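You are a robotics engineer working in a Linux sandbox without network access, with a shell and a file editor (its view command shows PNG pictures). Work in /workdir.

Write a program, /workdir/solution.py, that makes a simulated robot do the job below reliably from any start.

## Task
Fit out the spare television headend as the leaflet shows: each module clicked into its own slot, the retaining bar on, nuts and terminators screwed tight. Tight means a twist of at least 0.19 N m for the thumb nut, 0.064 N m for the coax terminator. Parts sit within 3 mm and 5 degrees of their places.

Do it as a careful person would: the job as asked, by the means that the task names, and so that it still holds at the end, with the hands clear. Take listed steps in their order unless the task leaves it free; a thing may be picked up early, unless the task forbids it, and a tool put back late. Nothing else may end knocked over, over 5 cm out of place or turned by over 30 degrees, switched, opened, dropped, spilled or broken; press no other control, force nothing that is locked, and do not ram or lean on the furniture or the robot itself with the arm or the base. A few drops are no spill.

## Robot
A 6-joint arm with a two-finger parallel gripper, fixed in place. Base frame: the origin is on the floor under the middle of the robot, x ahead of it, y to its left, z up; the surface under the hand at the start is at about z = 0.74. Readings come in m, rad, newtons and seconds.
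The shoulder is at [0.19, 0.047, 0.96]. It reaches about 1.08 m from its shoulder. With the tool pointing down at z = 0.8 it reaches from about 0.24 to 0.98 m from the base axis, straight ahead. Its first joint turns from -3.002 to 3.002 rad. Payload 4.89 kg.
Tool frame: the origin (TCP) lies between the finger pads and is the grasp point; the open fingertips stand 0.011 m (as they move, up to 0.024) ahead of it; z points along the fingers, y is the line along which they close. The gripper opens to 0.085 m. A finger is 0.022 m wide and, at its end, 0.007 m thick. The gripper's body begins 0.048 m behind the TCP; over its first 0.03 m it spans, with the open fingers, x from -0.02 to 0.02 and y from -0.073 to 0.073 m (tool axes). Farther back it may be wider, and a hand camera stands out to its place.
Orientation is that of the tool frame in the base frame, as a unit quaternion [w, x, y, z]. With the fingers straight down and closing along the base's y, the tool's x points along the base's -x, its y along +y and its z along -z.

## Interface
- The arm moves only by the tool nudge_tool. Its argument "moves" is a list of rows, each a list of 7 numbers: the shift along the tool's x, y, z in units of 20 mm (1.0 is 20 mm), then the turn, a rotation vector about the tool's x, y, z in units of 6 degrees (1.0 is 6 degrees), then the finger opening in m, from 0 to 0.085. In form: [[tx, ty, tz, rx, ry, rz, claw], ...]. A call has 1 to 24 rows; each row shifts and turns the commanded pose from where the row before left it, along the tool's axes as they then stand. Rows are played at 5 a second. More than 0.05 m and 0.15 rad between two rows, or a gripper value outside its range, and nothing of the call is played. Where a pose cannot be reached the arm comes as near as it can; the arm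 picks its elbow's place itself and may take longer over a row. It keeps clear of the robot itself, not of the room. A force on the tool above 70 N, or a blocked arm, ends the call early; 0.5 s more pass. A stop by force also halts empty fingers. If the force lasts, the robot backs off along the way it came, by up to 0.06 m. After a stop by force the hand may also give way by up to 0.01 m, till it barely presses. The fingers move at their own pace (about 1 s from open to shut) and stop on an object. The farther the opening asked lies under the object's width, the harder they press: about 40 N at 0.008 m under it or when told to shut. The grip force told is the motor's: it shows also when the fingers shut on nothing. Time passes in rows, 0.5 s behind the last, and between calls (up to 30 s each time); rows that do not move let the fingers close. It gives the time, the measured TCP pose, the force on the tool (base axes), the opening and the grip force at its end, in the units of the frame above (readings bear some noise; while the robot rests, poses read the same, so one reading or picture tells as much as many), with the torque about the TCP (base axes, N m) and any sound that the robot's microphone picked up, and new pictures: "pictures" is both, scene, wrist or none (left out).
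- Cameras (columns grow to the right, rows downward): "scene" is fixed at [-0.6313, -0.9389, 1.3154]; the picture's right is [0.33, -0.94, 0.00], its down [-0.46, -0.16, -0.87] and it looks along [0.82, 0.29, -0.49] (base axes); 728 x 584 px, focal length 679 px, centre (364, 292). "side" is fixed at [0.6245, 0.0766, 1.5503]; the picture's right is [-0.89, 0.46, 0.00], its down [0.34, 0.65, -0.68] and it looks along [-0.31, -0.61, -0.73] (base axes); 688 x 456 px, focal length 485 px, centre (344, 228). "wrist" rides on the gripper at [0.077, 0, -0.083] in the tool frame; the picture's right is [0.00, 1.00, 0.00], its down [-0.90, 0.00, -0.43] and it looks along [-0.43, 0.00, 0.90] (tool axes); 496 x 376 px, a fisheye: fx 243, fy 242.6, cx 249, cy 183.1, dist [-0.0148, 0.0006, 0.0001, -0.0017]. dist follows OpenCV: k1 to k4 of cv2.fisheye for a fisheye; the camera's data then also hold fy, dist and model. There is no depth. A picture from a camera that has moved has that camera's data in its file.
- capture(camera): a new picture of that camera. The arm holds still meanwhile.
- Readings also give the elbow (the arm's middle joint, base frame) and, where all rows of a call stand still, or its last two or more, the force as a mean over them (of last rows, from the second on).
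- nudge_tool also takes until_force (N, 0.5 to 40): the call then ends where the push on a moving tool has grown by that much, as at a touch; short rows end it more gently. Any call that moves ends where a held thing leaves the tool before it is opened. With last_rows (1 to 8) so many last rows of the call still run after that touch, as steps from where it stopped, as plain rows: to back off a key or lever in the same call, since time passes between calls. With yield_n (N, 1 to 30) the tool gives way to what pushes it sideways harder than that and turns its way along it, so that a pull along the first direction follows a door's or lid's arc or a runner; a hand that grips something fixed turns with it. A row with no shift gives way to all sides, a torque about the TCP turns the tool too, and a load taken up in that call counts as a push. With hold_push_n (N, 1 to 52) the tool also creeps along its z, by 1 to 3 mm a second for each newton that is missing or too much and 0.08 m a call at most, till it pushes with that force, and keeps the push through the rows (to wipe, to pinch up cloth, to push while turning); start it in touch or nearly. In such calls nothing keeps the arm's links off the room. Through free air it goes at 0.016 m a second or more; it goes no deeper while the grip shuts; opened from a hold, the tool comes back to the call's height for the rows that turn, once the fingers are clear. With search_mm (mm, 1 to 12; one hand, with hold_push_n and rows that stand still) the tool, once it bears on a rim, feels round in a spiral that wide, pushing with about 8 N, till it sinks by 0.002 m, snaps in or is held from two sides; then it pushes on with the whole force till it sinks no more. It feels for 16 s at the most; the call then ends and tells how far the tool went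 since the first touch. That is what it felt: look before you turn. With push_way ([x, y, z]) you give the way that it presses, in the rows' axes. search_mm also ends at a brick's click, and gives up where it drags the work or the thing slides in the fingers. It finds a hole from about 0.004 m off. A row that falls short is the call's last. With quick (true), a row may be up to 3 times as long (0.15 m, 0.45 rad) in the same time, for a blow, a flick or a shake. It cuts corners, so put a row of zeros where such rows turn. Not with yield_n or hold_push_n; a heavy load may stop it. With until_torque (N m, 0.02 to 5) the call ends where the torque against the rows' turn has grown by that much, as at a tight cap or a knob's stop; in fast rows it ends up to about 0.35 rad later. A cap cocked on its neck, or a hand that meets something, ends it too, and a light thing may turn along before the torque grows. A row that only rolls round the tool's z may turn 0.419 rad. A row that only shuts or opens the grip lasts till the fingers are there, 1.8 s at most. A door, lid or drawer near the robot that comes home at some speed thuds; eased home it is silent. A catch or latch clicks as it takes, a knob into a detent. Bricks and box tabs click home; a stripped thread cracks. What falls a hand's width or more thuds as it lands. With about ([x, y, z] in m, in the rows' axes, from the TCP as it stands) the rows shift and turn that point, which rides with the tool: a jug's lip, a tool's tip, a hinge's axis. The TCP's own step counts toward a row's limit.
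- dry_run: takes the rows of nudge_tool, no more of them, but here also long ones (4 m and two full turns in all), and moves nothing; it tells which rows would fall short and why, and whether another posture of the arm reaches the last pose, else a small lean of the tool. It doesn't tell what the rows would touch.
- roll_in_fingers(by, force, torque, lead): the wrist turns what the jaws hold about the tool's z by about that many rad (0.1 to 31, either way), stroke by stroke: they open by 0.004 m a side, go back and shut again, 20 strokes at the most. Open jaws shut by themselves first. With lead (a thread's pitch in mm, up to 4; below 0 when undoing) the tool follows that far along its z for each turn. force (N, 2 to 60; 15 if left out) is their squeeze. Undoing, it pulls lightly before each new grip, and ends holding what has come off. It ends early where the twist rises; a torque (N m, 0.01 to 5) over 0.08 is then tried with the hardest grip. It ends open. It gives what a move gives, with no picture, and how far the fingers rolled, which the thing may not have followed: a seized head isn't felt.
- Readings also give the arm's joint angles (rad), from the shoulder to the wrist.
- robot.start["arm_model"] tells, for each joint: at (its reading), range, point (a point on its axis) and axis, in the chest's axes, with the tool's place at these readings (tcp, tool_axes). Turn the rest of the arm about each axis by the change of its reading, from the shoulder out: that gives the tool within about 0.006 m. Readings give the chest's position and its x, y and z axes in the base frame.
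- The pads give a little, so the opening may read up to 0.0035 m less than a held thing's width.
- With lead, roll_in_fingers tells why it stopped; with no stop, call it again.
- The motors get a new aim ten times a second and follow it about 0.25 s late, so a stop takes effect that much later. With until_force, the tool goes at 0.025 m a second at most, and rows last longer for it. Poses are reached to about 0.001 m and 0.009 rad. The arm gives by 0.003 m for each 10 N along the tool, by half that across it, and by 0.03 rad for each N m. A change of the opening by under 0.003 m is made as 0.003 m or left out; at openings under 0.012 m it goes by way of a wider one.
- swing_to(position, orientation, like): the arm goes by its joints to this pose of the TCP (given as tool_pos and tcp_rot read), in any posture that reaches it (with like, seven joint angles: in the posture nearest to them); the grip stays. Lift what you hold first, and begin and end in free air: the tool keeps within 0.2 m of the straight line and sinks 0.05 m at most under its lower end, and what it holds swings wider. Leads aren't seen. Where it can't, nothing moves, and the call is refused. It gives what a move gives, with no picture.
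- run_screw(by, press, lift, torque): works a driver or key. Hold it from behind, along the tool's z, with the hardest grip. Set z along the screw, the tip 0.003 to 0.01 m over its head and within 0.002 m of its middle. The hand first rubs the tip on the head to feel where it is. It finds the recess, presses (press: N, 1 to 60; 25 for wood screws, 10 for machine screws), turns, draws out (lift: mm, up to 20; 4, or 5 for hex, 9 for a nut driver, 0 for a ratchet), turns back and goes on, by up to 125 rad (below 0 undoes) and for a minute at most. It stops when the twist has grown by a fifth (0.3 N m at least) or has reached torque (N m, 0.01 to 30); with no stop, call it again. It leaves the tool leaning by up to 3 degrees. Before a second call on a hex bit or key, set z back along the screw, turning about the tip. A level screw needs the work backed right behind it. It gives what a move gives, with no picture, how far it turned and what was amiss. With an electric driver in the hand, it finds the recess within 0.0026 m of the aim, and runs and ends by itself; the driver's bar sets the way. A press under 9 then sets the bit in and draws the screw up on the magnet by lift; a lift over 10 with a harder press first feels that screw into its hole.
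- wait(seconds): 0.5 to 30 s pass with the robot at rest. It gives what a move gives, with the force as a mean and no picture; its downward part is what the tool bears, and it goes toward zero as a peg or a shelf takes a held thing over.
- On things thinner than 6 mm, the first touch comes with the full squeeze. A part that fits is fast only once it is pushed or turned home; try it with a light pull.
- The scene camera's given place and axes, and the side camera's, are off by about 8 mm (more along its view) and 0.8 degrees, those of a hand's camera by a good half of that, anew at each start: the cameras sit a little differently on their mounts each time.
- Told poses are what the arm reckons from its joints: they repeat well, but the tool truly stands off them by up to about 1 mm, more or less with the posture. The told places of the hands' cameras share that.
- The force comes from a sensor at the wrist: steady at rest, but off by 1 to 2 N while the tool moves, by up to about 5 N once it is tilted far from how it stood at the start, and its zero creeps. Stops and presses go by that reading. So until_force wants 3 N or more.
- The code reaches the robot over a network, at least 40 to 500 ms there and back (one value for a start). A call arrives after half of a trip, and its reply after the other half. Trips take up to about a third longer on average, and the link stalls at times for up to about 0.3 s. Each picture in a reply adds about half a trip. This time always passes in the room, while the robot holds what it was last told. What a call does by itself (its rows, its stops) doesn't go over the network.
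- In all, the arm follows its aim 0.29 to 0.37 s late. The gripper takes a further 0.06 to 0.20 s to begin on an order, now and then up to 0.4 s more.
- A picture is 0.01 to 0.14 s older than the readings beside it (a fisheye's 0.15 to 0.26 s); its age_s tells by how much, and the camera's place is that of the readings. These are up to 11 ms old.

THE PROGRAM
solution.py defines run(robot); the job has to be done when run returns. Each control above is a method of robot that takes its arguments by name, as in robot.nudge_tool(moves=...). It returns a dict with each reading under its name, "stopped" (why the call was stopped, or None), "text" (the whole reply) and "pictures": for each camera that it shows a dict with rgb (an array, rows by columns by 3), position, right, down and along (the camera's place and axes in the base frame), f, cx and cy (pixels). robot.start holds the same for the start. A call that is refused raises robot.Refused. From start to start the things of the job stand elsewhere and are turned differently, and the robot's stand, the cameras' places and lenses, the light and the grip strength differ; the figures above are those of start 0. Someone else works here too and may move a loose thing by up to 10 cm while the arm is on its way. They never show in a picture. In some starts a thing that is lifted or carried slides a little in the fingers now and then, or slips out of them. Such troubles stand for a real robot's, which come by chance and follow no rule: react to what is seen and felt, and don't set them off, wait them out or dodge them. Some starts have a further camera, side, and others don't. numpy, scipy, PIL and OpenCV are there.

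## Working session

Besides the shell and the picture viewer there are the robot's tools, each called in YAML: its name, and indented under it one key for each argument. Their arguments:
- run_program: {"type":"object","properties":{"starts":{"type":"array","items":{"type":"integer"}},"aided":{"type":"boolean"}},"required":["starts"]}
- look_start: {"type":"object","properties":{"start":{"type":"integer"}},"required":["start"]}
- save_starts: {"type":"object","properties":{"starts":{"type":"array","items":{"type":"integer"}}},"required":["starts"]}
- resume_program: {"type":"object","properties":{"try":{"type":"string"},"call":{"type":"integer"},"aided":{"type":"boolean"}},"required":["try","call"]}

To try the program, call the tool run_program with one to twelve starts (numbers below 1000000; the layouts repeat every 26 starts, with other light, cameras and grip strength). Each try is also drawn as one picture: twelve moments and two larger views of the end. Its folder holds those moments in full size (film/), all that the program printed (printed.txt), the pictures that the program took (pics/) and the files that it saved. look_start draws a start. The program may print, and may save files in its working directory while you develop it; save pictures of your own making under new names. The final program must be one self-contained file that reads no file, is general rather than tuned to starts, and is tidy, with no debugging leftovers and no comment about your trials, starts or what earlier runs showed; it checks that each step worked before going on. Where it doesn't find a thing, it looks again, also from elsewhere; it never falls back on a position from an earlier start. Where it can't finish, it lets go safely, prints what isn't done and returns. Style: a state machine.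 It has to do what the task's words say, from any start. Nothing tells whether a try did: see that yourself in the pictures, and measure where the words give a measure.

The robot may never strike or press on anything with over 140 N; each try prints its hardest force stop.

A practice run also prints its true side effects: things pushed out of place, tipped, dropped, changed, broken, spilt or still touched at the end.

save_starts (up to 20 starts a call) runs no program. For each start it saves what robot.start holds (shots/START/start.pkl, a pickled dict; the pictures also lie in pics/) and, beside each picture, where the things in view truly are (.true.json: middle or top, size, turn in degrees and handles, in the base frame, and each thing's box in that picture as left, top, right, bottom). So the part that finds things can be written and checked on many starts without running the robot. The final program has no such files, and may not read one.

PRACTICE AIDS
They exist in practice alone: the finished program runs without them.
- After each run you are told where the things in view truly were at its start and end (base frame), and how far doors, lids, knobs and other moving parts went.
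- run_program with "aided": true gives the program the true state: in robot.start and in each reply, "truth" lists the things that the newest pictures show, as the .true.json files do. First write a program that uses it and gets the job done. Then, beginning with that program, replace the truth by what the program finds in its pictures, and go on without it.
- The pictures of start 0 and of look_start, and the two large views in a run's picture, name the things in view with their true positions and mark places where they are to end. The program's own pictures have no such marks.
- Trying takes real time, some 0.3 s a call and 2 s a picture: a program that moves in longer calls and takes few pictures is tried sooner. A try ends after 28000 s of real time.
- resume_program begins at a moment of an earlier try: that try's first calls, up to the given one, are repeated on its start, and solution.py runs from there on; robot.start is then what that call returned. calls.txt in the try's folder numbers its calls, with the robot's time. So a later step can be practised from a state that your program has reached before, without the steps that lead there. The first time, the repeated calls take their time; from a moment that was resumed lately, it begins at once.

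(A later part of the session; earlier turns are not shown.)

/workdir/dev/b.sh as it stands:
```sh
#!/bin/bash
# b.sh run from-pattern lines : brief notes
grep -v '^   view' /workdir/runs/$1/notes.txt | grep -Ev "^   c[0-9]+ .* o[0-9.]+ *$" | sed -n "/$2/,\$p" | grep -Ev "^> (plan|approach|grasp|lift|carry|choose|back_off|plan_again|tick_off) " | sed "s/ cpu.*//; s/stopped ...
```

run_program:
  starts: [132,114,115,116,117,118,119,120,121,122,123,124]
  aided: true

```text
start 132: the program ran to its end; ended at 2182 s after 497 calls; force stops 0; side effects: none; picture: runs/025_start132/film.png
truly, at the start (base frame, m): retaining bar middle [0.557, -0.7, 0.747], turned 54.0 degrees; power module middle [0.157, -0.663, 0.763], turned 43.0 degrees; fan module middle [0.01, -0.761, 0.758], turned 34.0 degrees; channel card middle [0.686, -0.478, 0.799], turned -136.0 degrees; channel card middle [0.577, -0.431, 0.799], turned -136.0 degrees; channel card middle [0.719, -0.446, 0.799], turned -136.0 degrees; channel card middle [0.676, -0.335, 0.799], turned -136.0 degrees; channel card middle [0.653, -0.51, 0.799], turned -136.0 degrees; channel card middle [0.643, -0.367, 0.799], turned -136.0 degrees; blank filler middle [0.746, -0.264, 0.752], turned -110.0 degrees; thumb nut middle [0.509, -0.861, 0.748], turned 135.0 degrees; thumb nut middle [0.245, -0.61, 0.748], turned -174.0 degrees; coax terminator middle [0.093, -0.92, 0.747], turned -163.0 degrees; coax terminator middle [0.35, -0.91, 0.747], turned -109.0 degrees
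truly, at the end (base frame, m): retaining bar middle [0.391, -0.566, 0.843], turned 45.0 degrees; power module middle [0.498, -0.517, 0.806], turned -135.0 degrees; fan module middle [0.339, -0.677, 0.806], turned -135.0 degrees; channel card middle [0.472, -0.544, 0.805], turned -135.0 degrees; channel card middle [0.453, -0.562, 0.805], turned -135.0 degrees; channel card middle [0.435, -0.581, 0.805], turned -135.0 degrees; channel card middle [0.417, -0.599, 0.805], turned -135.0 degrees; channel card middle [0.398, -0.617, 0.805], turned -135.0 degrees; channel card middle [0.38, -0.635, 0.805], turned -135.0 degrees; blank filler middle [0.362, -0.654, 0.809], turned -135.0 degrees; thumb nut middle [0.284, -0.672, 0.858], turned 30.0 degrees; thumb nut middle [0.496, -0.46, 0.858], turned 89.0 degrees; coax terminator middle [0.304, -0.751, 0.845], turned 105.0 degrees; coax terminator middle [0.275, -0.721, 0.845], turned 85.0 degrees; headend chassis middle [0.403, -0.615, 0.799], turned -135.0 degrees; module stand middle [0.242, -0.875, 0.758], turned -135.0 degrees
rear terminator: it slipped out of the fingers
The headend is fitted out.

start 114: the program ran to its end; ended at 1894 s after 496 calls; force stops 0; side effects: none; picture: runs/025_start114/film.png
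truly, at the start (base frame, m): retaining bar middle [0.506, -0.088, 0.747], turned -79.0 degrees; power module middle [0.729, -0.566, 0.763], turned -62.0 degrees; fan module middle [0.783, -0.235, 0.758], turned 29.0 degrees; channel card middle [0.714, 0.232, 0.799], turned -102.0 degrees; channel card middle [0.597, 0.21, 0.799], turned -102.0 degrees; channel card middle [0.724, 0.277, 0.799], turned -102.0 degrees; channel card middle [0.626, 0.345, 0.799], turned -102.0 degrees; channel card middle [0.705, 0.187, 0.799], turned -102.0 degrees; channel card middle [0.617, 0.3, 0.799], turned -102.0 degrees; blank filler middle [0.768, 0.057, 0.752], turned 62.0 degrees; thumb nut middle [0.425, -0.196, 0.748], turned 127.0 degrees; thumb nut middle [0.724, -0.057, 0.748], turned 57.0 degrees; coax terminator middle [0.781, -0.343, 0.747], turned -108.0 degrees; coax terminator middle [0.373, -0.306, 0.747], turned 113.0 degrees; headend chassis middle [0.62, -0.1, 0.799], turned -90.0 degrees
truly, at the end (base frame, m): retaining bar middle [0.576, -0.074, 0.843], turned -90.0 degrees; power module middle [0.618, 0.036, 0.806], turned -90.0 degrees; fan module middle [0.618, -0.189, 0.806], turned -90.0 degrees; channel card middle [0.618, -0.001, 0.805], turned -90.0 degrees; channel card middle [0.618, -0.027, 0.805], turned -90.0 degrees; channel card middle [0.618, -0.053, 0.805], turned -90.0 degrees; channel card middle [0.618, -0.079, 0.805], turned -90.0 degrees; channel card middle [0.618, -0.105, 0.805], turned -90.0 degrees; channel card middle [0.618, -0.131, 0.805], turned -90.0 degrees; blank filler middle [0.618, -0.157, 0.809], turned -90.0 degrees; thumb nut middle [0.576, 0.075, 0.858], turned 72.0 degrees; thumb nut middle [0.576, -0.224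, 0.858], turned 121.0 degrees; coax terminator middle [0.645, -0.266, 0.845], turned 137.0 degrees; coax terminator middle [0.603, -0.266, 0.845], turned 133.0 degrees; headend chassis middle [0.62, -0.1, 0.799], turned -90.0 degrees; module stand middle [0.69, -0.398, 0.758], turned -90.0 degrees
The headend is fitted out.

start 115: the program ran to its end; ended at 2085 s after 485 calls; force stops 0; side effects: none; picture: runs/025_start115/film.png
truly, at the start (base frame, m): retaining bar middle [0.61, 0.409, 0.747], turned -43.0 degrees; power module middle [0.984, 0.134, 0.763], turned -84.0 degrees; fan module middle [0.773, 0.181, 0.758], turned -74.0 degrees; channel card middle [0.464, 0.654, 0.799], turned -43.0 degrees; channel card middle [0.423, 0.542, 0.799], turned -43.0 degrees; channel card middle [0.43, 0.685, 0.799], turned -43.0 degrees; channel card middle [0.322, 0.636, 0.799], turned -43.0 degrees; channel card middle [0.498, 0.622, 0.799], turned -43.0 degrees; channel card middle [0.356, 0.604, 0.799], turned -43.0 degrees; blank filler middle [0.273, 0.712, 0.752], turned 105.0 degrees; thumb nut middle [0.63, 0.246, 0.748], turned 85.0 degrees; thumb nut middle [0.681, 0.272, 0.748], turned 157.0 degrees; coax terminator middle [1.076, 0.21, 0.747], turned 32.0 degrees; coax terminator middle [0.726, 0.064, 0.747], turned -113.0 degrees
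truly, at the end (base frame, m): retaining bar middle [0.636, 0.461, 0.843], turned -45.0 degrees; power module middle [0.588, 0.569, 0.806], turned -45.0 degrees; fan module middle [0.747, 0.41, 0.806], turned -45.0 degrees; channel card middle [0.615, 0.543, 0.805], turned -45.0 degrees; channel card middle [0.633, 0.525, 0.805], turned -45.0 degrees; channel card middle [0.651, 0.506, 0.805], turned -45.0 degrees; channel card middle [0.67, 0.488, 0.805], turned -45.0 degrees; channel card middle [0.688, 0.47, 0.805], turned -45.0 degrees; channel card middle [0.706, 0.451, 0.805], turned -45.0 degrees; blank filler middle [0.725, 0.433, 0.809], turned -45.0 degrees; thumb nut middle [0.742, 0.355, 0.858], turned -5.0 degrees; thumb nut middle [0.531, 0.567, 0.858], turned 75.0 degrees; coax terminator middle [0.822, 0.375, 0.845], turned -138.0 degrees; coax terminator middle [0.792, 0.345, 0.845], turned -8.0 degrees; headend chassis middle [0.686, 0.474, 0.799], turned -45.0 degrees; module stand middle [0.946, 0.313, 0.758], turned -45.0 degrees
orange card: it slipped out of the fingers
blank filler: it slipped out of the fingers
The headend is fitted out.

start 116: the program ran to its end; ended at 1906 s after 488 calls; force stops 0; side effects: none; picture: runs/025_start116/film.png
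truly, at the start (base frame, m): retaining bar middle [0.512, -0.361, 0.747], turned 90.0 degrees; power module middle [0.821, -0.607, 0.763], turned 167.0 degrees; fan module middle [0.827, -0.374, 0.758], turned 35.0 degrees; channel card middle [0.732, 0.006, 0.799], turned -90.0 degrees; channel card middle [0.622, -0.041, 0.799], turned -90.0 degrees; channel card middle [0.731, 0.052, 0.799], turned -90.0 degrees; channel card middle [0.621, 0.097, 0.799], turned -90.0 degrees; channel card middle [0.732, -0.04, 0.799], turned -90.0 degrees; channel card middle [0.621, 0.051, 0.799], turned -90.0 degrees; blank filler middle [0.763, -0.115, 0.752], turned -19.0 degrees; thumb nut middle [0.553, -0.589, 0.748], turned 117.0 degrees; thumb nut middle [0.483, -0.596, 0.748], turned 101.0 degrees; coax terminator middle [0.706, -0.422, 0.747], turned 48.0 degrees; coax terminator middle [0.423, -0.717, 0.747], turned -94.0 degrees
truly, at the end (base frame, m): retaining bar middle [0.576, -0.274, 0.843], turned -90.0 degrees; power module middle [0.617, -0.164, 0.806], turned -90.0 degrees; fan module middle [0.618, -0.389, 0.806], turned -90.0 degrees; channel card middle [0.618, -0.201, 0.805], turned -90.0 degrees; channel card middle [0.618, -0.227, 0.805], turned -90.0 degrees; channel card middle [0.618, -0.253, 0.805], turned -90.0 degrees; channel card middle [0.618, -0.279, 0.805], turned -90.0 degrees; channel card middle [0.618, -0.305, 0.805], turned -90.0 degrees; channel card middle [0.618, -0.331, 0.805], turned -90.0 degrees; blank filler middle [0.618, -0.357, 0.809], turned -90.0 degrees; thumb nut middle [0.576, -0.424, 0.858], turned 127.0 degrees; thumb nut middle [0.575, -0.125, 0.858], turned 45.0 degrees; coax terminator middle [0.646,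 -0.466, 0.845], turned -23.0 degrees; coax terminator middle [0.604, -0.466, 0.845], turned -178.0 degrees; headend chassis middle [0.62, -0.3, 0.799], turned -90.0 degrees; module stand middle [0.69, -0.597, 0.758], turned -90.0 degrees
The headend is fitted out.

start 117: the program ran to its end; ended at 2119 s after 533 calls; force stops 0; side effects: none; picture: runs/025_start117/film.png
truly, at the start (base frame, m): retaining bar middle [0.224, -0.51, 0.747], turned 55.0 degrees; power module middle [0.061, -0.979, 0.763], turned -7.0 degrees; fan module middle [-0.009, -0.811, 0.758], turned -114.0 degrees; channel card middle [0.595, -0.371, 0.799], turned -123.0 degrees; channel card middle [0.478, -0.35, 0.799], turned -123.0 degrees; channel card middle [0.62, -0.332, 0.799], turned -123.0 degrees; channel card middle [0.552, -0.234, 0.799], turned -123.0 degrees; channel card middle [0.571, -0.41, 0.799], turned -123.0 degrees; channel card middle [0.528, -0.273, 0.799], turned -123.0 degrees; blank filler middle [0.52, -0.638, 0.752], turned 138.0 degrees; thumb nut middle [0.117, -0.755, 0.748], turned -100.0 degrees; thumb nut middle [0.395, -0.69, 0.748], turned 135.0 degrees; coax terminator middle [0.24, -0.962, 0.747], turned -54.0 degrees; coax terminator middle [0.384, -0.85, 0.747], turned 34.0 degrees; card stand middle [0.563, -0.323, 0.758], turned -123.0 degrees
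truly, at the end (base frame, m): retaining bar middle [0.32, -0.566, 0.843], turned 45.0 degrees; power module middle [0.427, -0.518, 0.806], turned -135.0 degrees; fan module middle [0.268, -0.677, 0.806], turned -135.0 degrees; channel card middle [0.401, -0.544, 0.805], turned -135.0 degrees; channel card middle [0.383, -0.562, 0.805], turned -135.0 degrees; channel card middle [0.364, -0.58, 0.805], turned -135.0 degrees; channel card middle [0.346, -0.599, 0.805], turned -135.0 degrees; channel card middle [0.328, -0.617, 0.805], turned -135.0 degrees; channel card middle [0.309, -0.636, 0.805], turned -135.0 degrees; blank filler middle [0.291, -0.654, 0.809], turned -135.0 degrees; thumb nut middle [0.425, -0.46, 0.858], turned -56.0 degrees; thumb nut middle [0.213, -0.672, 0.858], turned -102.0 degrees; coax terminator middle [0.233, -0.751, 0.845], turned 63.0 degrees; coax terminator middle [0.204, -0.721, 0.845], turned -128.0 degrees; headend chassis middle [0.332, -0.615, 0.799], turned -135.0 degrees; module stand middle [0.211, -0.848, 0.758], turned -112.0 degrees
power module: it has swung in the fingers
power module: it did not go into its slot
power module: it did not go into its slot
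rear terminator: the fingers met something
rear terminator: the fingers met something
The headend is fitted out.

start 118: the program ran to its end; ended at 1783 s after 453 calls; force stops 0; side effects: none; picture: runs/025_start118/film.png
truly, at the start (base frame, m): retaining bar middle [0.595, -0.057, 0.747], turned -97.0 degrees; power module middle [0.866, -0.563, 0.763], turned 121.0 degrees; fan module middle [0.722, -0.481, 0.758], turned -129.0 degrees; channel card middle [0.885, 0.213, 0.799], turned -86.0 degrees; channel card middle [0.778, 0.16, 0.799], turned -86.0 degrees; channel card middle [0.882, 0.259, 0.799], turned -86.0 degrees; channel card middle [0.769, 0.297, 0.799], turned -86.0 degrees; channel card middle [0.888, 0.167, 0.799], turned -86.0 degrees; channel card middle [0.772, 0.251, 0.799], turned -86.0 degrees; blank filler middle [0.628, 0.213, 0.752], turned -107.0 degrees; thumb nut middle [0.547, -0.385, 0.748], turned -84.0 degrees; thumb nut middle [0.624, -0.295, 0.748], turned -142.0 degrees; coax terminator middle [0.9, -0.252, 0.747], turned -125.0 degrees; coax terminator middle [0.544, -0.537, 0.747], turned -14.0 degrees; headend chassis middle [0.77, -0.1, 0.799], turned -90.0 degrees
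truly, at the end (base frame, m): retaining bar middle [0.726, -0.074, 0.843], turned -90.0 degrees; power module middle [0.768, 0.036, 0.806], turned -90.0 degrees; fan module middle [0.768, -0.189, 0.806], turned -90.0 degrees; channel card middle [0.769, -0.001, 0.805], turned -90.0 degrees; channel card middle [0.769, -0.027, 0.805], turned -90.0 degrees; channel card middle [0.768, -0.053, 0.805], turned -90.0 degrees; channel card middle [0.768, -0.079, 0.805], turned -90.0 degrees; channel card middle [0.768, -0.105, 0.805], turned -90.0 degrees; channel card middle [0.768, -0.131, 0.805], turned -90.0 degrees; blank filler middle [0.768, -0.157, 0.809], turned -90.0 degrees; thumb nut middle [0.726, -0.224, 0.858], turned -109.0 degrees; thumb nut middle [0.726, 0.075, 0.858], turned -178.0 degrees; coax terminator middle [0.754, -0.266, 0.845], turned 101.0 degrees; coax terminator middle [0.796, -0.266, 0.845], turned -98.0 degrees; headend chassis middle [0.77, -0.1, 0.799], turned -90.0 degrees; module stand middle [0.84, -0.398, 0.758], turned -90.0 degrees
The headend is fitted out.

start 119: the program ran to its end; ended at 3004 s after 689 calls; force stops 0; side effects: none; picture: runs/025_start119/film.png
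truly, at the start (base frame, m): retaining bar middle [0.373, 0.306, 0.747], turned 121.0 degrees; power module middle [0.606, 0.058, 0.763], turned -7.0 degrees; fan module middle [0.892, 0.316, 0.758], turned 116.0 degrees; channel card middle [0.398, 0.695, 0.799], turned -29.0 degrees; channel card middle [0.384, 0.576, 0.799], turned -29.0 degrees; channel card middle [0.358, 0.717, 0.799], turned -29.0 degrees; channel card middle [0.264, 0.644, 0.799], turned -29.0 degrees; channel card middle [0.438, 0.672, 0.799], turned -29.0 degrees; channel card middle [0.304, 0.621, 0.799], turned -29.0 degrees; blank filler middle [0.374, 0.364, 0.76], turned 31.0 degrees; thumb nut middle [0.951, -0.028, 0.748], turned -125.0 degrees; thumb nut middle [0.83, 0.073, 0.748], turned 96.0 degrees; coax terminator middle [0.726, 0.192, 0.747], turned 143.0 degrees; coax terminator middle [0.756, 0.059, 0.747], turned 99.0 degrees; headend chassis middle [0.58, 0.368, 0.799], turned -45.0 degrees
truly, at the end (base frame, m): retaining bar middle [0.53, 0.355, 0.843], turned 135.0 degrees; power module middle [0.482, 0.463, 0.806], turned -45.0 degrees; fan module middle [0.641, 0.303, 0.806], turned -45.0 degrees; channel card middle [0.509, 0.437, 0.805], turned -45.0 degrees; channel card middle [0.527, 0.418, 0.805], turned -45.0 degrees; channel card middle [0.545, 0.4, 0.805], turned -45.0 degrees; channel card middle [0.564, 0.382, 0.805], turned -45.0 degrees; channel card middle [0.582, 0.363, 0.805], turned -45.0 degrees; channel card middle [0.6, 0.345, 0.805], turned -45.0 degrees; blank filler middle [0.619, 0.326, 0.809], turned -45.0 degrees; thumb nut middle [0.636, 0.249, 0.858], turned -178.0 degrees; thumb nut middle [0.425, 0.461, 0.858], turned 21.0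 degrees; coax terminator middle [0.686, 0.239, 0.845], turned 141.0 degrees; coax terminator middle [0.715, 0.269, 0.845], turned -52.0 degrees; headend chassis middle [0.58, 0.368, 0.799], turned -45.0 degrees; module stand middle [0.84, 0.207, 0.758], turned -45.0 degrees
purple card: it slipped out of the fingers
purple card: it is not in sight
purple card: it is not in sight
purple card: it is not in sight
purple card: the fingers met something
purple card: the fingers met something
purple card: the arm was stopped: stopped in row 9: the held thing left the tool; the commanded pose is now the measured one
fan module: it is not where it was
fan module: it has swung in the fingers
rear terminator: it slipped out of the fingers
The headend is fitted out.

start 120: the program ran to its end; ended at 2070 s after 527 calls; force stops 0; side effects: none; picture: runs/025_start120/film.png
truly, at the start (base frame, m): retaining bar middle [0.535, -0.61, 0.747], turned -132.0 degrees; power module middle [0.016, -0.665, 0.763], turned 94.0 degrees; fan module middle [-0.043, -0.926, 0.758], turned 11.0 degrees; channel card middle [0.625, -0.315, 0.799], turned -112.0 degrees; channel card middle [0.506, -0.316, 0.799], turned -112.0 degrees; channel card middle [0.642, -0.272, 0.799], turned -112.0 degrees; channel card middle [0.558, -0.188, 0.799], turned -112.0 degrees; channel card middle [0.607, -0.358, 0.799], turned -112.0 degrees; channel card middle [0.541, -0.231, 0.799], turned -112.0 degrees; blank filler middle [0.279, -0.411, 0.752], turned 145.0 degrees; thumb nut middle [0.124, -0.531, 0.748], turned 90.0 degrees; thumb nut middle [0.256, -0.979, 0.748], turned -70.0 degrees; coax terminator middle [0.194, -0.629, 0.747], turned 81.0 degrees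; coax terminator middle [0.312, -0.956, 0.747], turned -127.0 degrees; card stand middle [0.585, -0.274, 0.758], turned -112.0 degrees
truly, at the end (base frame, m): retaining bar middle [0.354, -0.531, 0.843], turned -135.0 degrees; power module middle [0.463, -0.482, 0.806], turned -135.0 degrees; fan module middle [0.303, -0.641, 0.806], turned -135.0 degrees; channel card middle [0.437, -0.509, 0.805], turned -135.0 degrees; channel card middle [0.418, -0.527, 0.805], turned -135.0 degrees; channel card middle [0.4, -0.545, 0.805], turned -135.0 degrees; channel card middle [0.381, -0.564, 0.805], turned -135.0 degrees; channel card middle [0.363, -0.582, 0.805], turned -135.0 degrees; channel card middle [0.345, -0.6, 0.805], turned -135.0 degrees; blank filler middle [0.326, -0.619, 0.809], turned -135.0 degrees; thumb nut middle [0.249, -0.636, 0.858], turned 22.0 degrees; thumb nut middle [0.46, -0.425, 0.858], turned 180.0 degrees; coax terminator middle [0.269, -0.716, 0.845], turned -135.0 degrees; coax terminator middle [0.239, -0.686, 0.845], turned 178.0 degrees; headend chassis middle [0.368, -0.58, 0.799], turned -135.0 degrees; module stand middle [0.207, -0.84, 0.758], turned -135.0 degrees
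front terminator: the fingers did not close on it
front terminator: it slipped out of the fingers
rear terminator: it slipped out of the fingers
The headend is fitted out.

start 121: the program ran to its end; ended at 2033 s after 511 calls; force stops 0; side effects: none; picture: runs/025_start121/film.png
truly, at the start (base frame, m): retaining bar middle [0.424, -0.45, 0.747], turned 39.0 degrees; power module middle [0.208, -0.624, 0.763], turned -107.0 degrees; fan module middle [0.063, -0.808, 0.758], turned 152.0 degrees; channel card middle [0.75, -0.458, 0.799], turned -135.0 degrees; channel card middle [0.639, -0.413, 0.799], turned -135.0 degrees; channel card middle [0.782, -0.425, 0.799], turned -135.0 degrees; channel card middle [0.737, -0.315, 0.799], turned -135.0 degrees; channel card middle [0.717, -0.491, 0.799], turned -135.0 degrees; channel card middle [0.704, -0.348, 0.799], turned -135.0 degrees; blank filler middle [0.627, -0.615, 0.752], turned -156.0 degrees; thumb nut middle [0.202, -0.919, 0.748], turned 74.0 degrees; thumb nut middle [0.13, -0.739, 0.748], turned 43.0 degrees; coax terminator middle [0.34, -0.961, 0.747], turned 26.0 degrees; coax terminator middle [0.454, -0.928, 0.747], turned 173.0 degrees; headend chassis middle [0.439, -0.58, 0.799], turned -135.0 degrees
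truly, at the end (base frame, m): retaining bar middle [0.426, -0.53, 0.843], turned 45.0 degrees; power module middle [0.533, -0.482, 0.806], turned -135.0 degrees; fan module middle [0.374, -0.641, 0.806], turned -135.0 degrees; channel card middle [0.507, -0.509, 0.805], turned -135.0 degrees; channel card middle [0.489, -0.527, 0.805], turned -135.0 degrees; channel card middle [0.471, -0.546, 0.805], turned -135.0 degrees; channel card middle [0.452, -0.564, 0.805], turned -135.0 degrees; channel card middle [0.434, -0.582, 0.805], turned -135.0 degrees; channel card middle [0.415, -0.601, 0.805], turned -135.0 degrees; blank filler middle [0.397, -0.619, 0.809], turned -135.0 degrees; thumb nut middle [0.32, -0.636, 0.858], turned 42.0 degrees; thumb nut middle [0.531, -0.425, 0.858], turned -33.0 degrees; coax terminator middle [0.34, -0.716, 0.845], turned 108.0 degrees; coax terminator middle [0.31, -0.686, 0.845], turned 62.0 degrees; headend chassis middle [0.439, -0.58, 0.799], turned -135.0 degrees; module stand middle [0.278, -0.84, 0.758], turned -135.0 degrees
The headend is fitted out.

start 122: the program ran to its end; ended at 1961 s after 488 calls; force stops 0; side effects: none; picture: runs/025_start122/film.png
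truly, at the start (base frame, m): retaining bar middle [0.351, -0.51, 0.747], turned 59.0 degrees; power module middle [0.486, -0.828, 0.763], turned 155.0 degrees; fan module middle [0.172, -1.02, 0.758], turned 100.0 degrees; channel card middle [0.741, -0.449, 0.799], turned -125.0 degrees; channel card middle [0.624, -0.424, 0.799], turned -125.0 degrees; channel card middle [0.767, -0.411, 0.799], turned -125.0 degrees; channel card middle [0.703, -0.31, 0.799], turned -125.0 degrees; channel card middle [0.715, -0.486, 0.799], turned -125.0 degrees; channel card middle [0.677, -0.348, 0.799], turned -125.0 degrees; blank filler middle [0.407, -0.461, 0.763], turned -26.0 degrees; thumb nut middle [0.149, -0.864, 0.748], turned 1.0 degrees; thumb nut middle [0.203, -0.54, 0.748], turned -23.0 degrees; coax terminator middle [-0.012, -0.882, 0.747], turned -12.0 degrees; coax terminator middle [0.162, -0.803, 0.747], turned 121.0 degrees; headend chassis middle [0.439, -0.65, 0.799], turned -135.0 degrees; card stand middle [0.71, -0.4, 0.758], turned -125.0 degrees
truly, at the end (base frame, m): retaining bar middle [0.425, -0.601, 0.843], turned 45.0 degrees; power module middle [0.533, -0.553, 0.806], turned -135.0 degrees; fan module middle [0.374, -0.712, 0.806], turned -135.0 degrees; channel card middle [0.507, -0.579, 0.805], turned -135.0 degrees; channel card middle [0.489, -0.598, 0.805], turned -135.0 degrees; channel card middle [0.471, -0.616, 0.805], turned -135.0 degrees; channel card middle [0.452, -0.634, 0.805], turned -135.0 degrees; channel card middle [0.434, -0.653, 0.805], turned -135.0 degrees; channel card middle [0.415, -0.671, 0.805], turned -135.0 degrees; blank filler middle [0.397, -0.69, 0.809], turned -135.0 degrees; thumb nut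 middle [0.32, -0.707, 0.858], turned -101.0 degrees; thumb nut middle [0.531, -0.495, 0.858], turned -90.0 degrees; coax terminator middle [0.34, -0.786, 0.845], turned 165.0 degrees; coax terminator middle [0.31, -0.757, 0.845], turned -87.0 degrees; headend chassis middle [0.438, -0.65, 0.799], turned -135.0 degrees; module stand middle [0.278, -0.91, 0.758], turned -135.0 degrees
right thumb nut: the fingers did not close on it
right thumb nut: it is not where it was
The headend is fitted out.

start 123: the program ran to its end; ended at 1881 s after 434 calls; force stops 0; side effects: none; picture: runs/025_start123/film.png
truly, at the start (base frame, m): retaining bar middle [0.36, -0.533, 0.747], turned -135.0 degrees; power module middle [0.214, -0.966, 0.763], turned -54.0 degrees; fan module middle [0.15, -0.581, 0.758], turned -132.0 degrees; channel card middle [0.681, -0.372, 0.799], turned -125.0 degrees; channel card middle [0.565, -0.345, 0.799], turned -125.0 degrees; channel card middle [0.708, -0.334, 0.799], turned -125.0 degrees; channel card middle [0.645, -0.233, 0.799], turned -125.0 degrees; channel card middle [0.654, -0.409, 0.799], turned -125.0 degrees; channel card middle [0.618, -0.27, 0.799], turned -125.0 degrees; blank filler middle [0.761, -0.441, 0.752], turned -127.0 degrees; thumb nut middle [0.419, -0.822, 0.748], turned -102.0 degrees; thumb nut middle [0.304, -0.512, 0.748], turned -113.0 degrees; coax terminator middle [0.124, -0.706, 0.747], turned 93.0 degrees; coax terminator middle [0.043, -0.926, 0.747], turned 51.0 degrees; headend chassis middle [0.439, -0.58, 0.799], turned -135.0 degrees
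truly, at the end (base frame, m): retaining bar middle [0.426, -0.531, 0.843], turned 45.0 degrees; power module middle [0.533, -0.482, 0.806], turned -135.0 degrees; fan module middle [0.374, -0.641, 0.806], turned -135.0 degrees; channel card middle [0.507, -0.508, 0.805], turned -135.0 degrees; channel card middle [0.489, -0.527, 0.805], turned -135.0 degrees; channel card middle [0.471, -0.545, 0.805], turned -135.0 degrees; channel card middle [0.452, -0.564, 0.805], turned -135.0 degrees; channel card middle [0.434, -0.582, 0.805], turned -135.0 degrees; channel card middle [0.415, -0.6, 0.805], turned -135.0 degrees; blank filler middle [0.397, -0.619, 0.809], turned -135.0 degrees; thumb nut middle [0.531, -0.425, 0.858], turned 177.0 degrees; thumb nut middle [0.32, -0.636, 0.858], turned 179.0 degrees; coax terminator middle [0.34, -0.715, 0.845], turned -91.0 degrees; coax terminator middle [0.31, -0.686, 0.845], turned -70.0 degrees; headend chassis middle [0.438, -0.58, 0.799], turned -135.0 degrees; module stand middle [0.278, -0.84, 0.758], turned -135.0 degrees
retaining bar: the hand could not get at it
The headend is fitted out.

start 124: the program ran to its end; ended at 2132 s after 568 calls; force stops 0; side effects: none; picture: runs/025_start124/film.png
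truly, at the start (base frame, m): retaining bar middle [0.584, -0.217, 0.747], turned -91.0 degrees; power module middle [0.809, -0.182, 0.763], turned 152.0 degrees; fan module middle [0.854, -0.329, 0.758], turned -109.0 degrees; channel card middle [0.804, 0.195, 0.799], turned -65.0 degrees; channel card middle [0.724, 0.107, 0.799], turned -65.0 degrees; channel card middle [0.784, 0.237, 0.799], turned -65.0 degrees; channel card middle [0.665, 0.231, 0.799], turned -65.0 degrees; channel card middle [0.823, 0.154, 0.799], turned -65.0 degrees; channel card middle [0.685, 0.19, 0.799], turned -65.0 degrees; blank filler middle [0.593, 0.292, 0.752], turned -15.0 degrees; thumb nut middle [0.914, -0.425, 0.748], turned 168.0 degrees; thumb nut middle [0.497, -0.262, 0.748], turned -108.0 degrees; coax terminator middle [0.468, -0.523, 0.747], turned 96.0 degrees; coax terminator middle [0.441, -0.144, 0.747], turned -170.0 degrees; headend chassis middle [0.67, -0.15, 0.799], turned -90.0 degrees; module stand middle [0.74, -0.448, 0.758], turned -90.0 degrees
truly, at the end (base frame, m): retaining bar middle [0.626, -0.124, 0.843], turned 90.0 degrees; power module middle [0.668, -0.014, 0.806], turned -90.0 degrees; fan module middle [0.668, -0.239, 0.806], turned -90.0 degrees; channel card middle [0.669, -0.051, 0.805], turned -90.0 degrees; channel card middle [0.669, -0.077, 0.805], turned -90.0 degrees; channel card middle [0.669, -0.103, 0.805], turned -90.0 degrees; channel card middle [0.669, -0.129, 0.805], turned -90.0 degrees; channel card middle [0.669, -0.155, 0.805], turned -90.0 degrees; channel card middle [0.669, -0.181, 0.805], turned -90.0 degrees; blank filler middle [0.669, -0.207, 0.81], turned -90.0 degrees; thumb nut middle [0.626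, 0.025, 0.858], turned -138.0 degrees; thumb nut middle [0.626, -0.274, 0.858], turned -114.0 degrees; coax terminator middle [0.696, -0.316, 0.845], turned -94.0 degrees; coax terminator middle [0.654, -0.316, 0.845], turned 134.0 degrees; headend chassis middle [0.67, -0.15, 0.799], turned -90.0 degrees; module stand middle [0.74, -0.448, 0.758], turned -90.0 degrees
left thumb nut: it slipped out of the fingers
left thumb nut: it did not find its thread
front terminator: it slipped out of the fingers
front terminator: it slipped out of the fingers
The headend is fitted out.
```

```bash
cd /workdir/dev; W=175 ./b.sh 025_start117 '^> take_stock' 75
```

```text
> take_stock chassis t97
  find module stand 0.73 at[287,70,18] tilt0 TRUE[-5.8,-7.6,-1.4]
  find card stand 0.55 at[-369,-43,17] tilt0
  ways [[0.82, 0.72, 0.86, 0.73, 0.8, 0.81], [0.65, 0.6, 0.68, 0.68, 0.63, 0.75]]
  pocket orange card 0.82 at[-359,13,59] tilt0 moved 1.5 TRUE[0.5,0.3,-0.9]
  pocket blue card 0.72 at[-290,-85,58] tilt0 moved 1.4 TRUE[1.0,0.7,-0.4]
  pocket white card 0.86 at[-403,3,59] tilt0 moved 1.2 TRUE[0.5,0.8,-0.9]
  pocket green card 0.73 at[-425,-114,59] tilt0 moved 1.4 TRUE[-0.1,0.6,-0.8]
  pocket purple card 0.80 at[-313,23,58] tilt0 moved 1.0 TRUE[1.4,0.4,-0.5]
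  pocket yellow card 0.81 at[-380,-104,58] tilt0 moved 1.6 TRUE[1.1,0.2,-0.8]
  follow card stand 0.77 at[-370,-44,17] tilt0 moved 1.7 TRUE[0.6,0.5,-0.6]
  find power module 0.70 at[449,65,23] tilt89 TRUE[1.3,-0.2,-1.3]
  find blank filler 0.80 at[-117,149,12] tilt89 TRUE[0.5,0.6,-1.1]
  find fan module 0.81 at[379,-102,17] tilt89 TRUE[0.4,-0.1,-0.8]
  find retaining bar 0.84 at[2,-150,7] tilt0 TRUE[-0.1,0.8,-0.8]
  find left thumb nut 0.87 at[251,-53,8] tilt0 TRUE[0.5,0.2,-1.5]
  find right thumb nut 0.87 at[9,97,8] tilt0 TRUE[1.8,0.2,-1.4]
  find front terminator 0.89 at[130,202,7] tilt90 TRUE[1.7,0.6,-1.5]
  find rear terminator 0.82 at[310,179,7] tilt90 TRUE[1.5,-0.7,-1.4]
> inspect power module t117
  follow power module 0.79 at[449,65,22] tilt89 moved 1.3 TRUE[1.8,-0.6,-0.4]
  level power module 1.00 at[449,65,23] tilt89 moved 0.0 TRUE[1.5,-0.6,-1.5]
  plan cost 1.01 stops 0 grasp 17 w36 lift 0.025 TIGHT
  confirm power module 0.73 at[450,64,23] tilt89 moved 1.9 TRUE[2.8,-0.4,-0.8]
  level power module 1.00 at[449,65,23] tilt89 moved 0.0 TRUE[1.7,-0.6,-1.5]
   c34 p[6.6,-951.3,778.2] d[-0.1,0.3,0.4] F[3.3,1.2,-0.8] o0.0543 {uf6}  
   c36 p[6.7,-951.9,802.6] d[0.0,-0.3,-0.2] F[3.9,1.3,-3.4] o0.0375 {uf15}  
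  held power module 0.78 at[-181,-2,217] tilt73 slid[11.9,0.0,13.5][0.0,-73.4,-0.0] TRUE[4.7,4.6,4.7]
!! power module: it has swung in the fingers
   c40 p[426.5,-537.5,979.3] d[-0.5,0.3,0.2] F[2.1,0.8,-3.6] o0.0361 {uf15}  
  from hand cost 0.13 stops 0 swing 0
  sight chassis 0.78 at[-1,0,59] tilt0 moved 0.9 TRUE[-0.2,-0.2,-1.5]
  held power module 0.70 at[-137,-2,180] tilt0 slid[-1.3,-0.8,0.7][-0.1,-0.5,0.2] TRUE[2.7,4.3,-3.8]
  sight chassis 0.96 at[-1,0,59] tilt0 moved 0.7 TRUE[-0.1,-0.1,-1.5]
> insert power module t189
   c44 p[439.2,-525.2,951.9] d[0.9,0.2,0.3] F[-1.2,1.2,-3.6] o0.0361 {uf6}  
   c45 p[438.1,-526.4,941.9] d[-0.2,-1.0,12.3] F[-1.2,-0.1,-1.7] o0.0361 {uf13} STOP 
   c46 p[437.4,-525.6,947.2] d[0.5,1.2,-0.4] F[-0.9,0.7,-3.9] o0.0361 {uf10}  
   c47 p[437.7,-526.4,941.8] d[0.8,0.4,12.2] F[0.8,-1.1,-2.2] o0.0361 {uf13} STOP 
   c48 p[439.2,-523.1,947.0] d[-0.5,0.9,-0.6] F[-1.3,0.8,-4.0] o0.0361 {uf10}  
   c49 p[440.3,-523.7,942.6] d[0.6,0.3,13.0] F[0.8,-1.8,-2.7] o0.0361 {uf13} STOP 
   c50 p[439.2,-525.9,947.5] d[-0.5,0.9,-0.1] F[-1.0,1.3,-3.8] o0.0361 {uf10}  
   c51 p[438.9,-526.3,941.9] d[-0.8,0.5,12.3] F[-1.5,1.5,-2.1] o0.0361 {uf13} STOP 
   c52 p[436.4,-524.3,947.8] d[-0.5,-0.3,0.2] F[-0.9,0.6,-3.9] o0.0361 {uf10}  
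   c53 p[438.3,-525.4,942.2] d[1.4,-1.4,12.6] F[0.7,-1.0,-2.3] o0.0361 {uf13} STOP 
   c54 p[433.6,-526.8,947.3] d[-1.9,1.5,-0.3] F[-1.1,1.1,-3.4] o0.0361 {uf10}  
   c55 p[435.2,-527.6,941.9] d[-0.3,0.7,12.3] F[0.4,-1.4,-2.3] o0.0361 {uf13} STOP 
   c56 p[440.0,-521.9,947.2] d[-1.2,0.7,-0.4] F[-1.4,0.5,-3.8] o0.0361 {uf10}  
   c57 p[440.6,-522.8,943.3] d[-0.6,-0.2,13.7] F[-0.3,-0.9,-2.3] o0.0361 {uf13} STOP 
!! power module: it did not go into its slot
   c58 p[439.0,-523.1,966.3] d[-0.7,1.4,-0.2] F[-1.4,1.3,-3.8] o0.0361 {uf15}  
   c59 p[438.1,-524.4,984.7] d[-0.8,1.5,-0.7] F[-1.2,1.2,-4.0] o0.0361 {uf15}  
  from hand cost 0.73 stops 0 swing 0
  sight chassis 0.81 at[-1,0,59] tilt0 moved 0.5 TRUE[0.1,-0.0,-1.5]
  held power module 0.73 at[-136,-2,181] tilt0 slid[-0.4,-0.4,0.6][0.1,-0.0,-0.1] TRUE[3.8,4.4,-3.0]
  sight chassis 0.94 at[-1,0,59] tilt0 moved 0.7 TRUE[-0.1,-0.0,-1.5]
> insert power module t235
   c63 p[437.9,-525.0,952.5] d[-0.2,0.3,0.1] F[-1.2,0.9,-3.4] o0.0361 {uf6}  
   c64 p[437.8,-525.6,942.3] d[-0.3,-0.3,11.9] F[0.5,-0.7,-1.7] o0.0361 {uf13} STOP 
   c65 p[436.5,-526.1,948.5] d[-0.1,0.6,0.1] F[-1.5,1.4,-3.6] o0.0361 {uf10}  
   c66 p[437.2,-526.5,942.0] d[0.6,0.2,11.6] F[0.3,-1.1,-1.8] o0.0361 {uf13} STOP 
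   c67 p[438.9,-523.3,947.5] d[-0.6,0.6,-0.9] F[-1.3,0.9,-3.7] o0.0361 {uf10}  
   c68 p[439.5,-524.3,942.3] d[0.0,-0.4,11.9] F[0.1,-1.0,-1.4] o0.0361 {uf13} STOP 
   c69 p[439.1,-525.5,948.4] d[-0.4,1.2,0.0] F[-1.4,0.9,-3.9] o0.0361 {uf10}  
   c70 p[438.8,-526.1,941.6] d[-0.7,0.6,11.2] F[-2.5,0.6,-1.7] o0.0361 {uf13} STOP 
   c71 p[436.3,-523.1,948.1] d[-0.3,0.7,-0.3] F[-1.2,0.8,-4.0] o0.0361 {uf10}  
   c72 p[437.3,-524.9,942.4] d[0.7,-1.1,12.0] F[0.9,-0.8,-2.4] o0.0361 {uf13} STOP 
   c73 p[434.4,-527.0,948.3] d[-0.8,1.1,-0.1] F[-1.0,1.3,-3.7] o0.0361 {uf10}  
   c74 p[435.4,-527.9,941.1] d[0.2,0.2,10.7] F[0.6,-1.3,-2.6] o0.0361 {uf13} STOP 
   c75 p[440.1,-521.0,948.1] d[-0.8,1.4,-0.3] F[-1.6,1.1,-3.7] o0.0361 {uf10}  
   c76 p[440.4,-522.6,942.9] d[-0.5,-0.2,12.5] F[0.4,-0.8,-2.4] o0.0361 {uf13} STOP 
!! power module: it did not go into its slot
   c77 p[438.8,-522.5,966.3] d[-0.2,1.9,0.1] F[-1.1,1.3,-3.7] o0.0361 {uf15}  
   c78 p[437.9,-524.2,986.2] d[0.0,1.7,-0.4] F[-1.0,0.9,-4.0] o0.0361 {uf15}  
  from hand cost 0.80 stops 1 swing -15
```

```bash
cd /workdir/dev; W=175 ./b.sh 025_start119 '^> inspect purple' 110
```

```text
> inspect purple card t477
  follow purple card 0.80 at[-315,115,58] tilt0 moved 0.8 TRUE[-0.7,0.8,0.1]
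  level purple card 1.00 at[-315,115,59] tilt0 moved 0.0 TRUE[-0.7,0.5,-0.7]
  plan cost 0.10 stops 0 grasp 34 w36 lift 0.050
  confirm purple card 0.75 at[-315,116,59] tilt0 moved 0.7 TRUE[-0.6,0.3,-0.4]
  level purple card 1.00 at[-315,115,59] tilt0 moved 0.0 TRUE[-0.7,0.5,-0.7]
   c141 p[445.8,684.8,856.1] d[-0.0,0.7,0.0] F[-0.2,-0.3,0.3] o0.0544 {uf6}  
   c143 p[445.5,684.6,905.5] d[-0.3,0.5,-0.6] F[-0.2,-0.1,-0.3] o0.0262 {uf15} STOP the held thing left th
!! purple card: it slipped out of the fingers
   c144 p[445.4,684.2,925.6] d[-0.1,-0.4,0.1] F[0.0,-0.2,-0.7] o0.0544 {uf25}  
> search purple card t507
  follow card stand 0.81 at[-367,46,17] tilt0 moved 0.6 TRUE[-0.4,1.1,0.1]
  follow yellow card 0.81 at[-374,-16,58] tilt0 moved 0.8 TRUE[-0.4,0.8,-0.0]
  find purple card 0.52 at[-312,105,60] tilt28 TRUE[-0.9,1.2,0.5]
  follow card stand 0.83 at[-367,45,17] tilt0 moved 0.6 TRUE[-0.1,1.5,-0.0]
  follow module stand 0.73 at[289,70,17] tilt0 moved 1.0
  follow yellow card 0.84 at[-374,-16,59] tilt1 moved 2.2 TRUE[0.0,1.1,-1.0]
  follow blank filler 0.85 at[-142,-148,19] tilt102 moved 1.1 TRUE[-0.6,1.7,-0.1]
  follow fan module 0.87 at[258,184,16] tilt88 moved 2.4 TRUE[-0.7,1.0,1.0]
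  follow retaining bar 0.88 at[-103,-191,7] tilt2 moved 1.6 TRUE[0.8,1.0,-0.6]
  follow left thumb nut 0.79 at[385,-31,7] tilt0 moved 1.3 TRUE[-0.0,0.5,0.3]
  follow right thumb nut 0.79 at[542,-17,7] tilt0 moved 1.1 TRUE[0.2,0.4,0.0]
  follow front terminator 0.83 at[228,-21,7] tilt90 moved 20.3 TRUE[-0.5,1.1,-0.3]
  follow rear terminator 0.83 at[343,-94,7] tilt90 moved 0.5 TRUE[-0.2,0.7,-0.4]
  find purple card 0.57 at[-315,111,59] tilt0 TRUE[-3.9,-5.6,1.3]
> inspect purple card t556
  follow purple card 0.49 at[-315,110,60] tilt0 moved 3.8 TRUE[-3.0,-5.0,0.3]
  find purple card 0.50 at[-313,104,59] tilt0 moved 9.2 TRUE[0.2,1.2,1.3]
> find_stand_again purple card t569
  find card stand 0.81 at[-368,46,18] tilt0 moved 1.1 TRUE[-0.3,0.7,-0.6]
  ways [[0.5, 0.72], [0.48, 0.76]]
  pocket purple card 0.48 at[-317,116,59] tilt0 moved 99.1 TRUE[-5.1,-10.4,1.5]
  pocket yellow card 0.76 at[-374,-16,59] tilt0 moved 99.7 TRUE[-0.5,0.6,-0.7]
  follow card stand 0.93 at[-368,46,18] tilt0 moved 0.2 TRUE[-0.3,0.7,-0.5]
> inspect purple card t583
  follow purple card 0.45 at[-317,116,58] tilt1 moved 4.5 TRUE[-6.0,-10.1,1.9]
  find purple card 0.49 at[-309,103,50] tilt4 moved 112.0 TRUE[-1.9,4.5,10.5]
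> search purple card t592
  follow card stand 0.81 at[-367,46,17] tilt0 moved 1.0 TRUE[-0.4,1.1,-0.0]
  follow yellow card 0.82 at[-374,-16,58] tilt1 moved 1.9 TRUE[-0.0,1.2,-0.2]
  find purple card 0.54 at[-316,116,59] tilt0 TRUE[-6.2,-9.4,1.3]
  follow card stand 0.79 at[-367,45,17] tilt0 moved 0.4
  follow module stand 0.77 at[289,70,17] tilt0 moved 0.7
  follow yellow card 0.84 at[-374,-16,59] tilt0 moved 2.2 TRUE[-0.5,0.8,-0.8]
  follow blank filler 0.82 at[-142,-148,19] tilt101 moved 1.3 TRUE[-0.8,1.6,0.4]
  follow fan module 0.85 at[258,184,16] tilt88 moved 0.9 TRUE[-0.9,1.2,1.6]
  follow retaining bar 0.85 at[-103,-190,6] tilt1 moved 1.1 TRUE[0.3,0.9,-0.0]
  follow left thumb nut 0.80 at[386,-32,7] tilt0 moved 0.6 TRUE[-0.2,0.9,0.6]
  follow right thumb nut 0.80 at[542,-17,7] tilt0 moved 0.2 TRUE[0.2,0.5,0.1]
  follow front terminator 0.83 at[228,-21,6] tilt90 moved 0.9 TRUE[-0.3,1.6,0.1]
  follow rear terminator 0.83 at[343,-94,6] tilt90 moved 20.3 TRUE[0.5,1.1,-0.1]
  find purple card 0.57 at[-315,111,59] tilt0 TRUE[-3.9,-5.7,1.3]
> inspect purple card t646
  follow purple card 0.48 at[-315,111,59] tilt1 moved 2.6 TRUE[-3.3,-5.0,0.9]
  find purple card 0.49 at[-313,104,59] tilt0 moved 8.6 TRUE[-0.3,1.2,1.4]
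> search purple card t662
  follow card stand 0.85 at[-367,46,17] tilt0 moved 0.7 TRUE[-0.4,1.1,0.2]
  follow yellow card 0.84 at[-374,-16,58] tilt0 moved 1.8 TRUE[-0.1,1.0,-0.1]
  find purple card 0.53 at[-312,104,60] tilt28 TRUE[-0.8,1.2,0.7]
  follow card stand 0.79 at[-367,45,17] tilt0 moved 0.4
  follow module stand 0.87 at[297,70,17] tilt0 moved 8.3
  follow yellow card 0.82 at[-374,-16,59] tilt0 moved 1.2 TRUE[-0.2,1.2,-0.6]
  follow blank filler 0.84 at[-142,-148,19] tilt100 moved 1.1 TRUE[-0.8,1.8,-0.1]
  follow fan module 0.86 at[258,184,16] tilt89 moved 1.5 TRUE[-0.4,1.3,1.0]
  follow retaining bar 0.84 at[-102,-190,7] tilt1 moved 1.5 TRUE[-0.1,0.9,-1.0]
  follow left thumb nut 0.79 at[385,-32,7] tilt1 moved 0.4 TRUE[-0.1,0.7,0.2]
  follow right thumb nut 0.82 at[542,-17,7] tilt1 moved 0.2 TRUE[0.0,0.5,0.2]
  follow front terminator 0.80 at[228,-21,6] tilt90 moved 0.6 TRUE[-0.5,1.4,0.5]
  follow rear terminator 0.87 at[343,-94,6] tilt90 moved 20.1 TRUE[-0.4,0.9,0.1]
  find purple card 0.51 at[-312,104,61] tilt28 TRUE[-0.6,1.5,-0.6]
  follow card stand 0.85 at[-367,46,17] tilt0 moved 0.7 TRUE[-0.6,1.0,0.2]
  follow yellow card 0.82 at[-374,-16,58] tilt0 moved 1.3 TRUE[0.1,1.0,0.2]
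  find purple card 0.55 at[-312,101,59] tilt0 TRUE[1.0,4.1,1.3]
  follow card stand 0.78 at[-367,46,17] tilt0 moved 0.3 TRUE[-0.5,1.1,0.3]
  find purple card 0.54 at[-313,104,60] tilt28 TRUE[-0.6,1.2,0.0]
!! purple card: it is not in sight
   c194 p[563.0,624.7,980.6] d[0.1,0.2,0.4] F[0.4,-0.4,-0.2] o0.0851 {uf25}  
> search purple card t748
  follow card stand 0.81 at[-367,46,17] tilt0 moved 0.6 TRUE[-0.4,0.8,0.3]
  find purple card 0.50 at[-310,105,58] tilt28 TRUE[-2.9,2.4,1.9]
  follow card stand 0.80 at[-367,45,17] tilt0 moved 0.8
  follow module stand 0.92 at[297,70,17] tilt0 moved 0.8
  follow yellow card 0.76 at[-374,-16,59] tilt1 moved 1.4 TRUE[-0.2,0.7,-0.7]
  follow blank filler 0.84 at[-141,-148,18] tilt101 moved 1.7 TRUE[-1.2,1.5,0.9]
  follow fan module 0.88 at[258,184,17] tilt89 moved 1.1 TRUE[-0.3,1.8,0.2]
  follow retaining bar 0.82 at[-102,-190,6] tilt0 moved 1.5 TRUE[-0.3,1.1,0.2]
  follow left thumb nut 0.79 at[386,-32,7] tilt0 moved 0.7 TRUE[0.1,1.3,0.4]
  follow right thumb nut 0.76 at[543,-18,7] tilt1 moved 0.6 TRUE[-0.1,1.0,0.5]
  follow front terminator 0.80 at[228,-22,6] tilt90 moved 20.3 TRUE[-0.0,1.5,0.7]
  follow rear terminator 0.83 at[343,-94,7] tilt90 moved 20.4 TRUE[0.3,1.4,-0.4]
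  find purple card 0.57 at[-318,112,59] tilt0 TRUE[-2.7,-8.2,1.3]
> inspect purple card t799
  follow purple card 0.39 at[-315,112,58] tilt0 moved 97.1 TRUE[-4.2,-6.1,2.6]
  find purple card 0.53 at[-312,105,60] tilt28 moved 44.7 TRUE[-1.2,1.1,0.3]
> find_stand_again purple card t814
  find card stand 0.83 at[-367,45,18] tilt0 moved 1.2 TRUE[-0.2,1.1,-0.4]
  ways [[0.4, 0.78], [0.41, 0.66]]
  pocket purple card 0.40 at[-316,118,59] tilt0 moved 2.9 TRUE[-7.5,-11.0,1.5]
  pocket yellow card 0.78 at[-374,-16,59] tilt0 moved 0.7 TRUE[-0.5,1.0,-0.4]
  follow card stand 0.87 at[-367,45,18] tilt0 moved 0.3 TRUE[-0.2,1.1,-0.2]
> inspect purple card t828
  follow purple card 0.42 at[-315,111,58] tilt1 moved 98.4 TRUE[-3.4,-5.7,2.7]
  find purple card 0.51 at[-312,104,60] tilt28 moved 45.1 TRUE[-0.8,1.2,0.5]
> search purple card t838
  follow card stand 0.90 at[-367,46,17] tilt0 moved 1.0 TRUE[-0.4,1.2,0.0]
  follow yellow card 0.82 at[-374,-16,58] tilt1 moved 1.2 TRUE[-0.2,1.1,-0.1]
  find purple card 0.58 at[-311,108,50] tilt7 TRUE[-4.0,-0.3,9.9]
> inspect purple card t851
  follow purple card 0.43 at[-314,109,51] tilt7 moved 7.7 TRUE[-3.5,-3.3,8.9]
  find purple card 0.57 at[-306,94,53] tilt7 moved 22.4 TRUE[1.8,13.1,7.6]
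```

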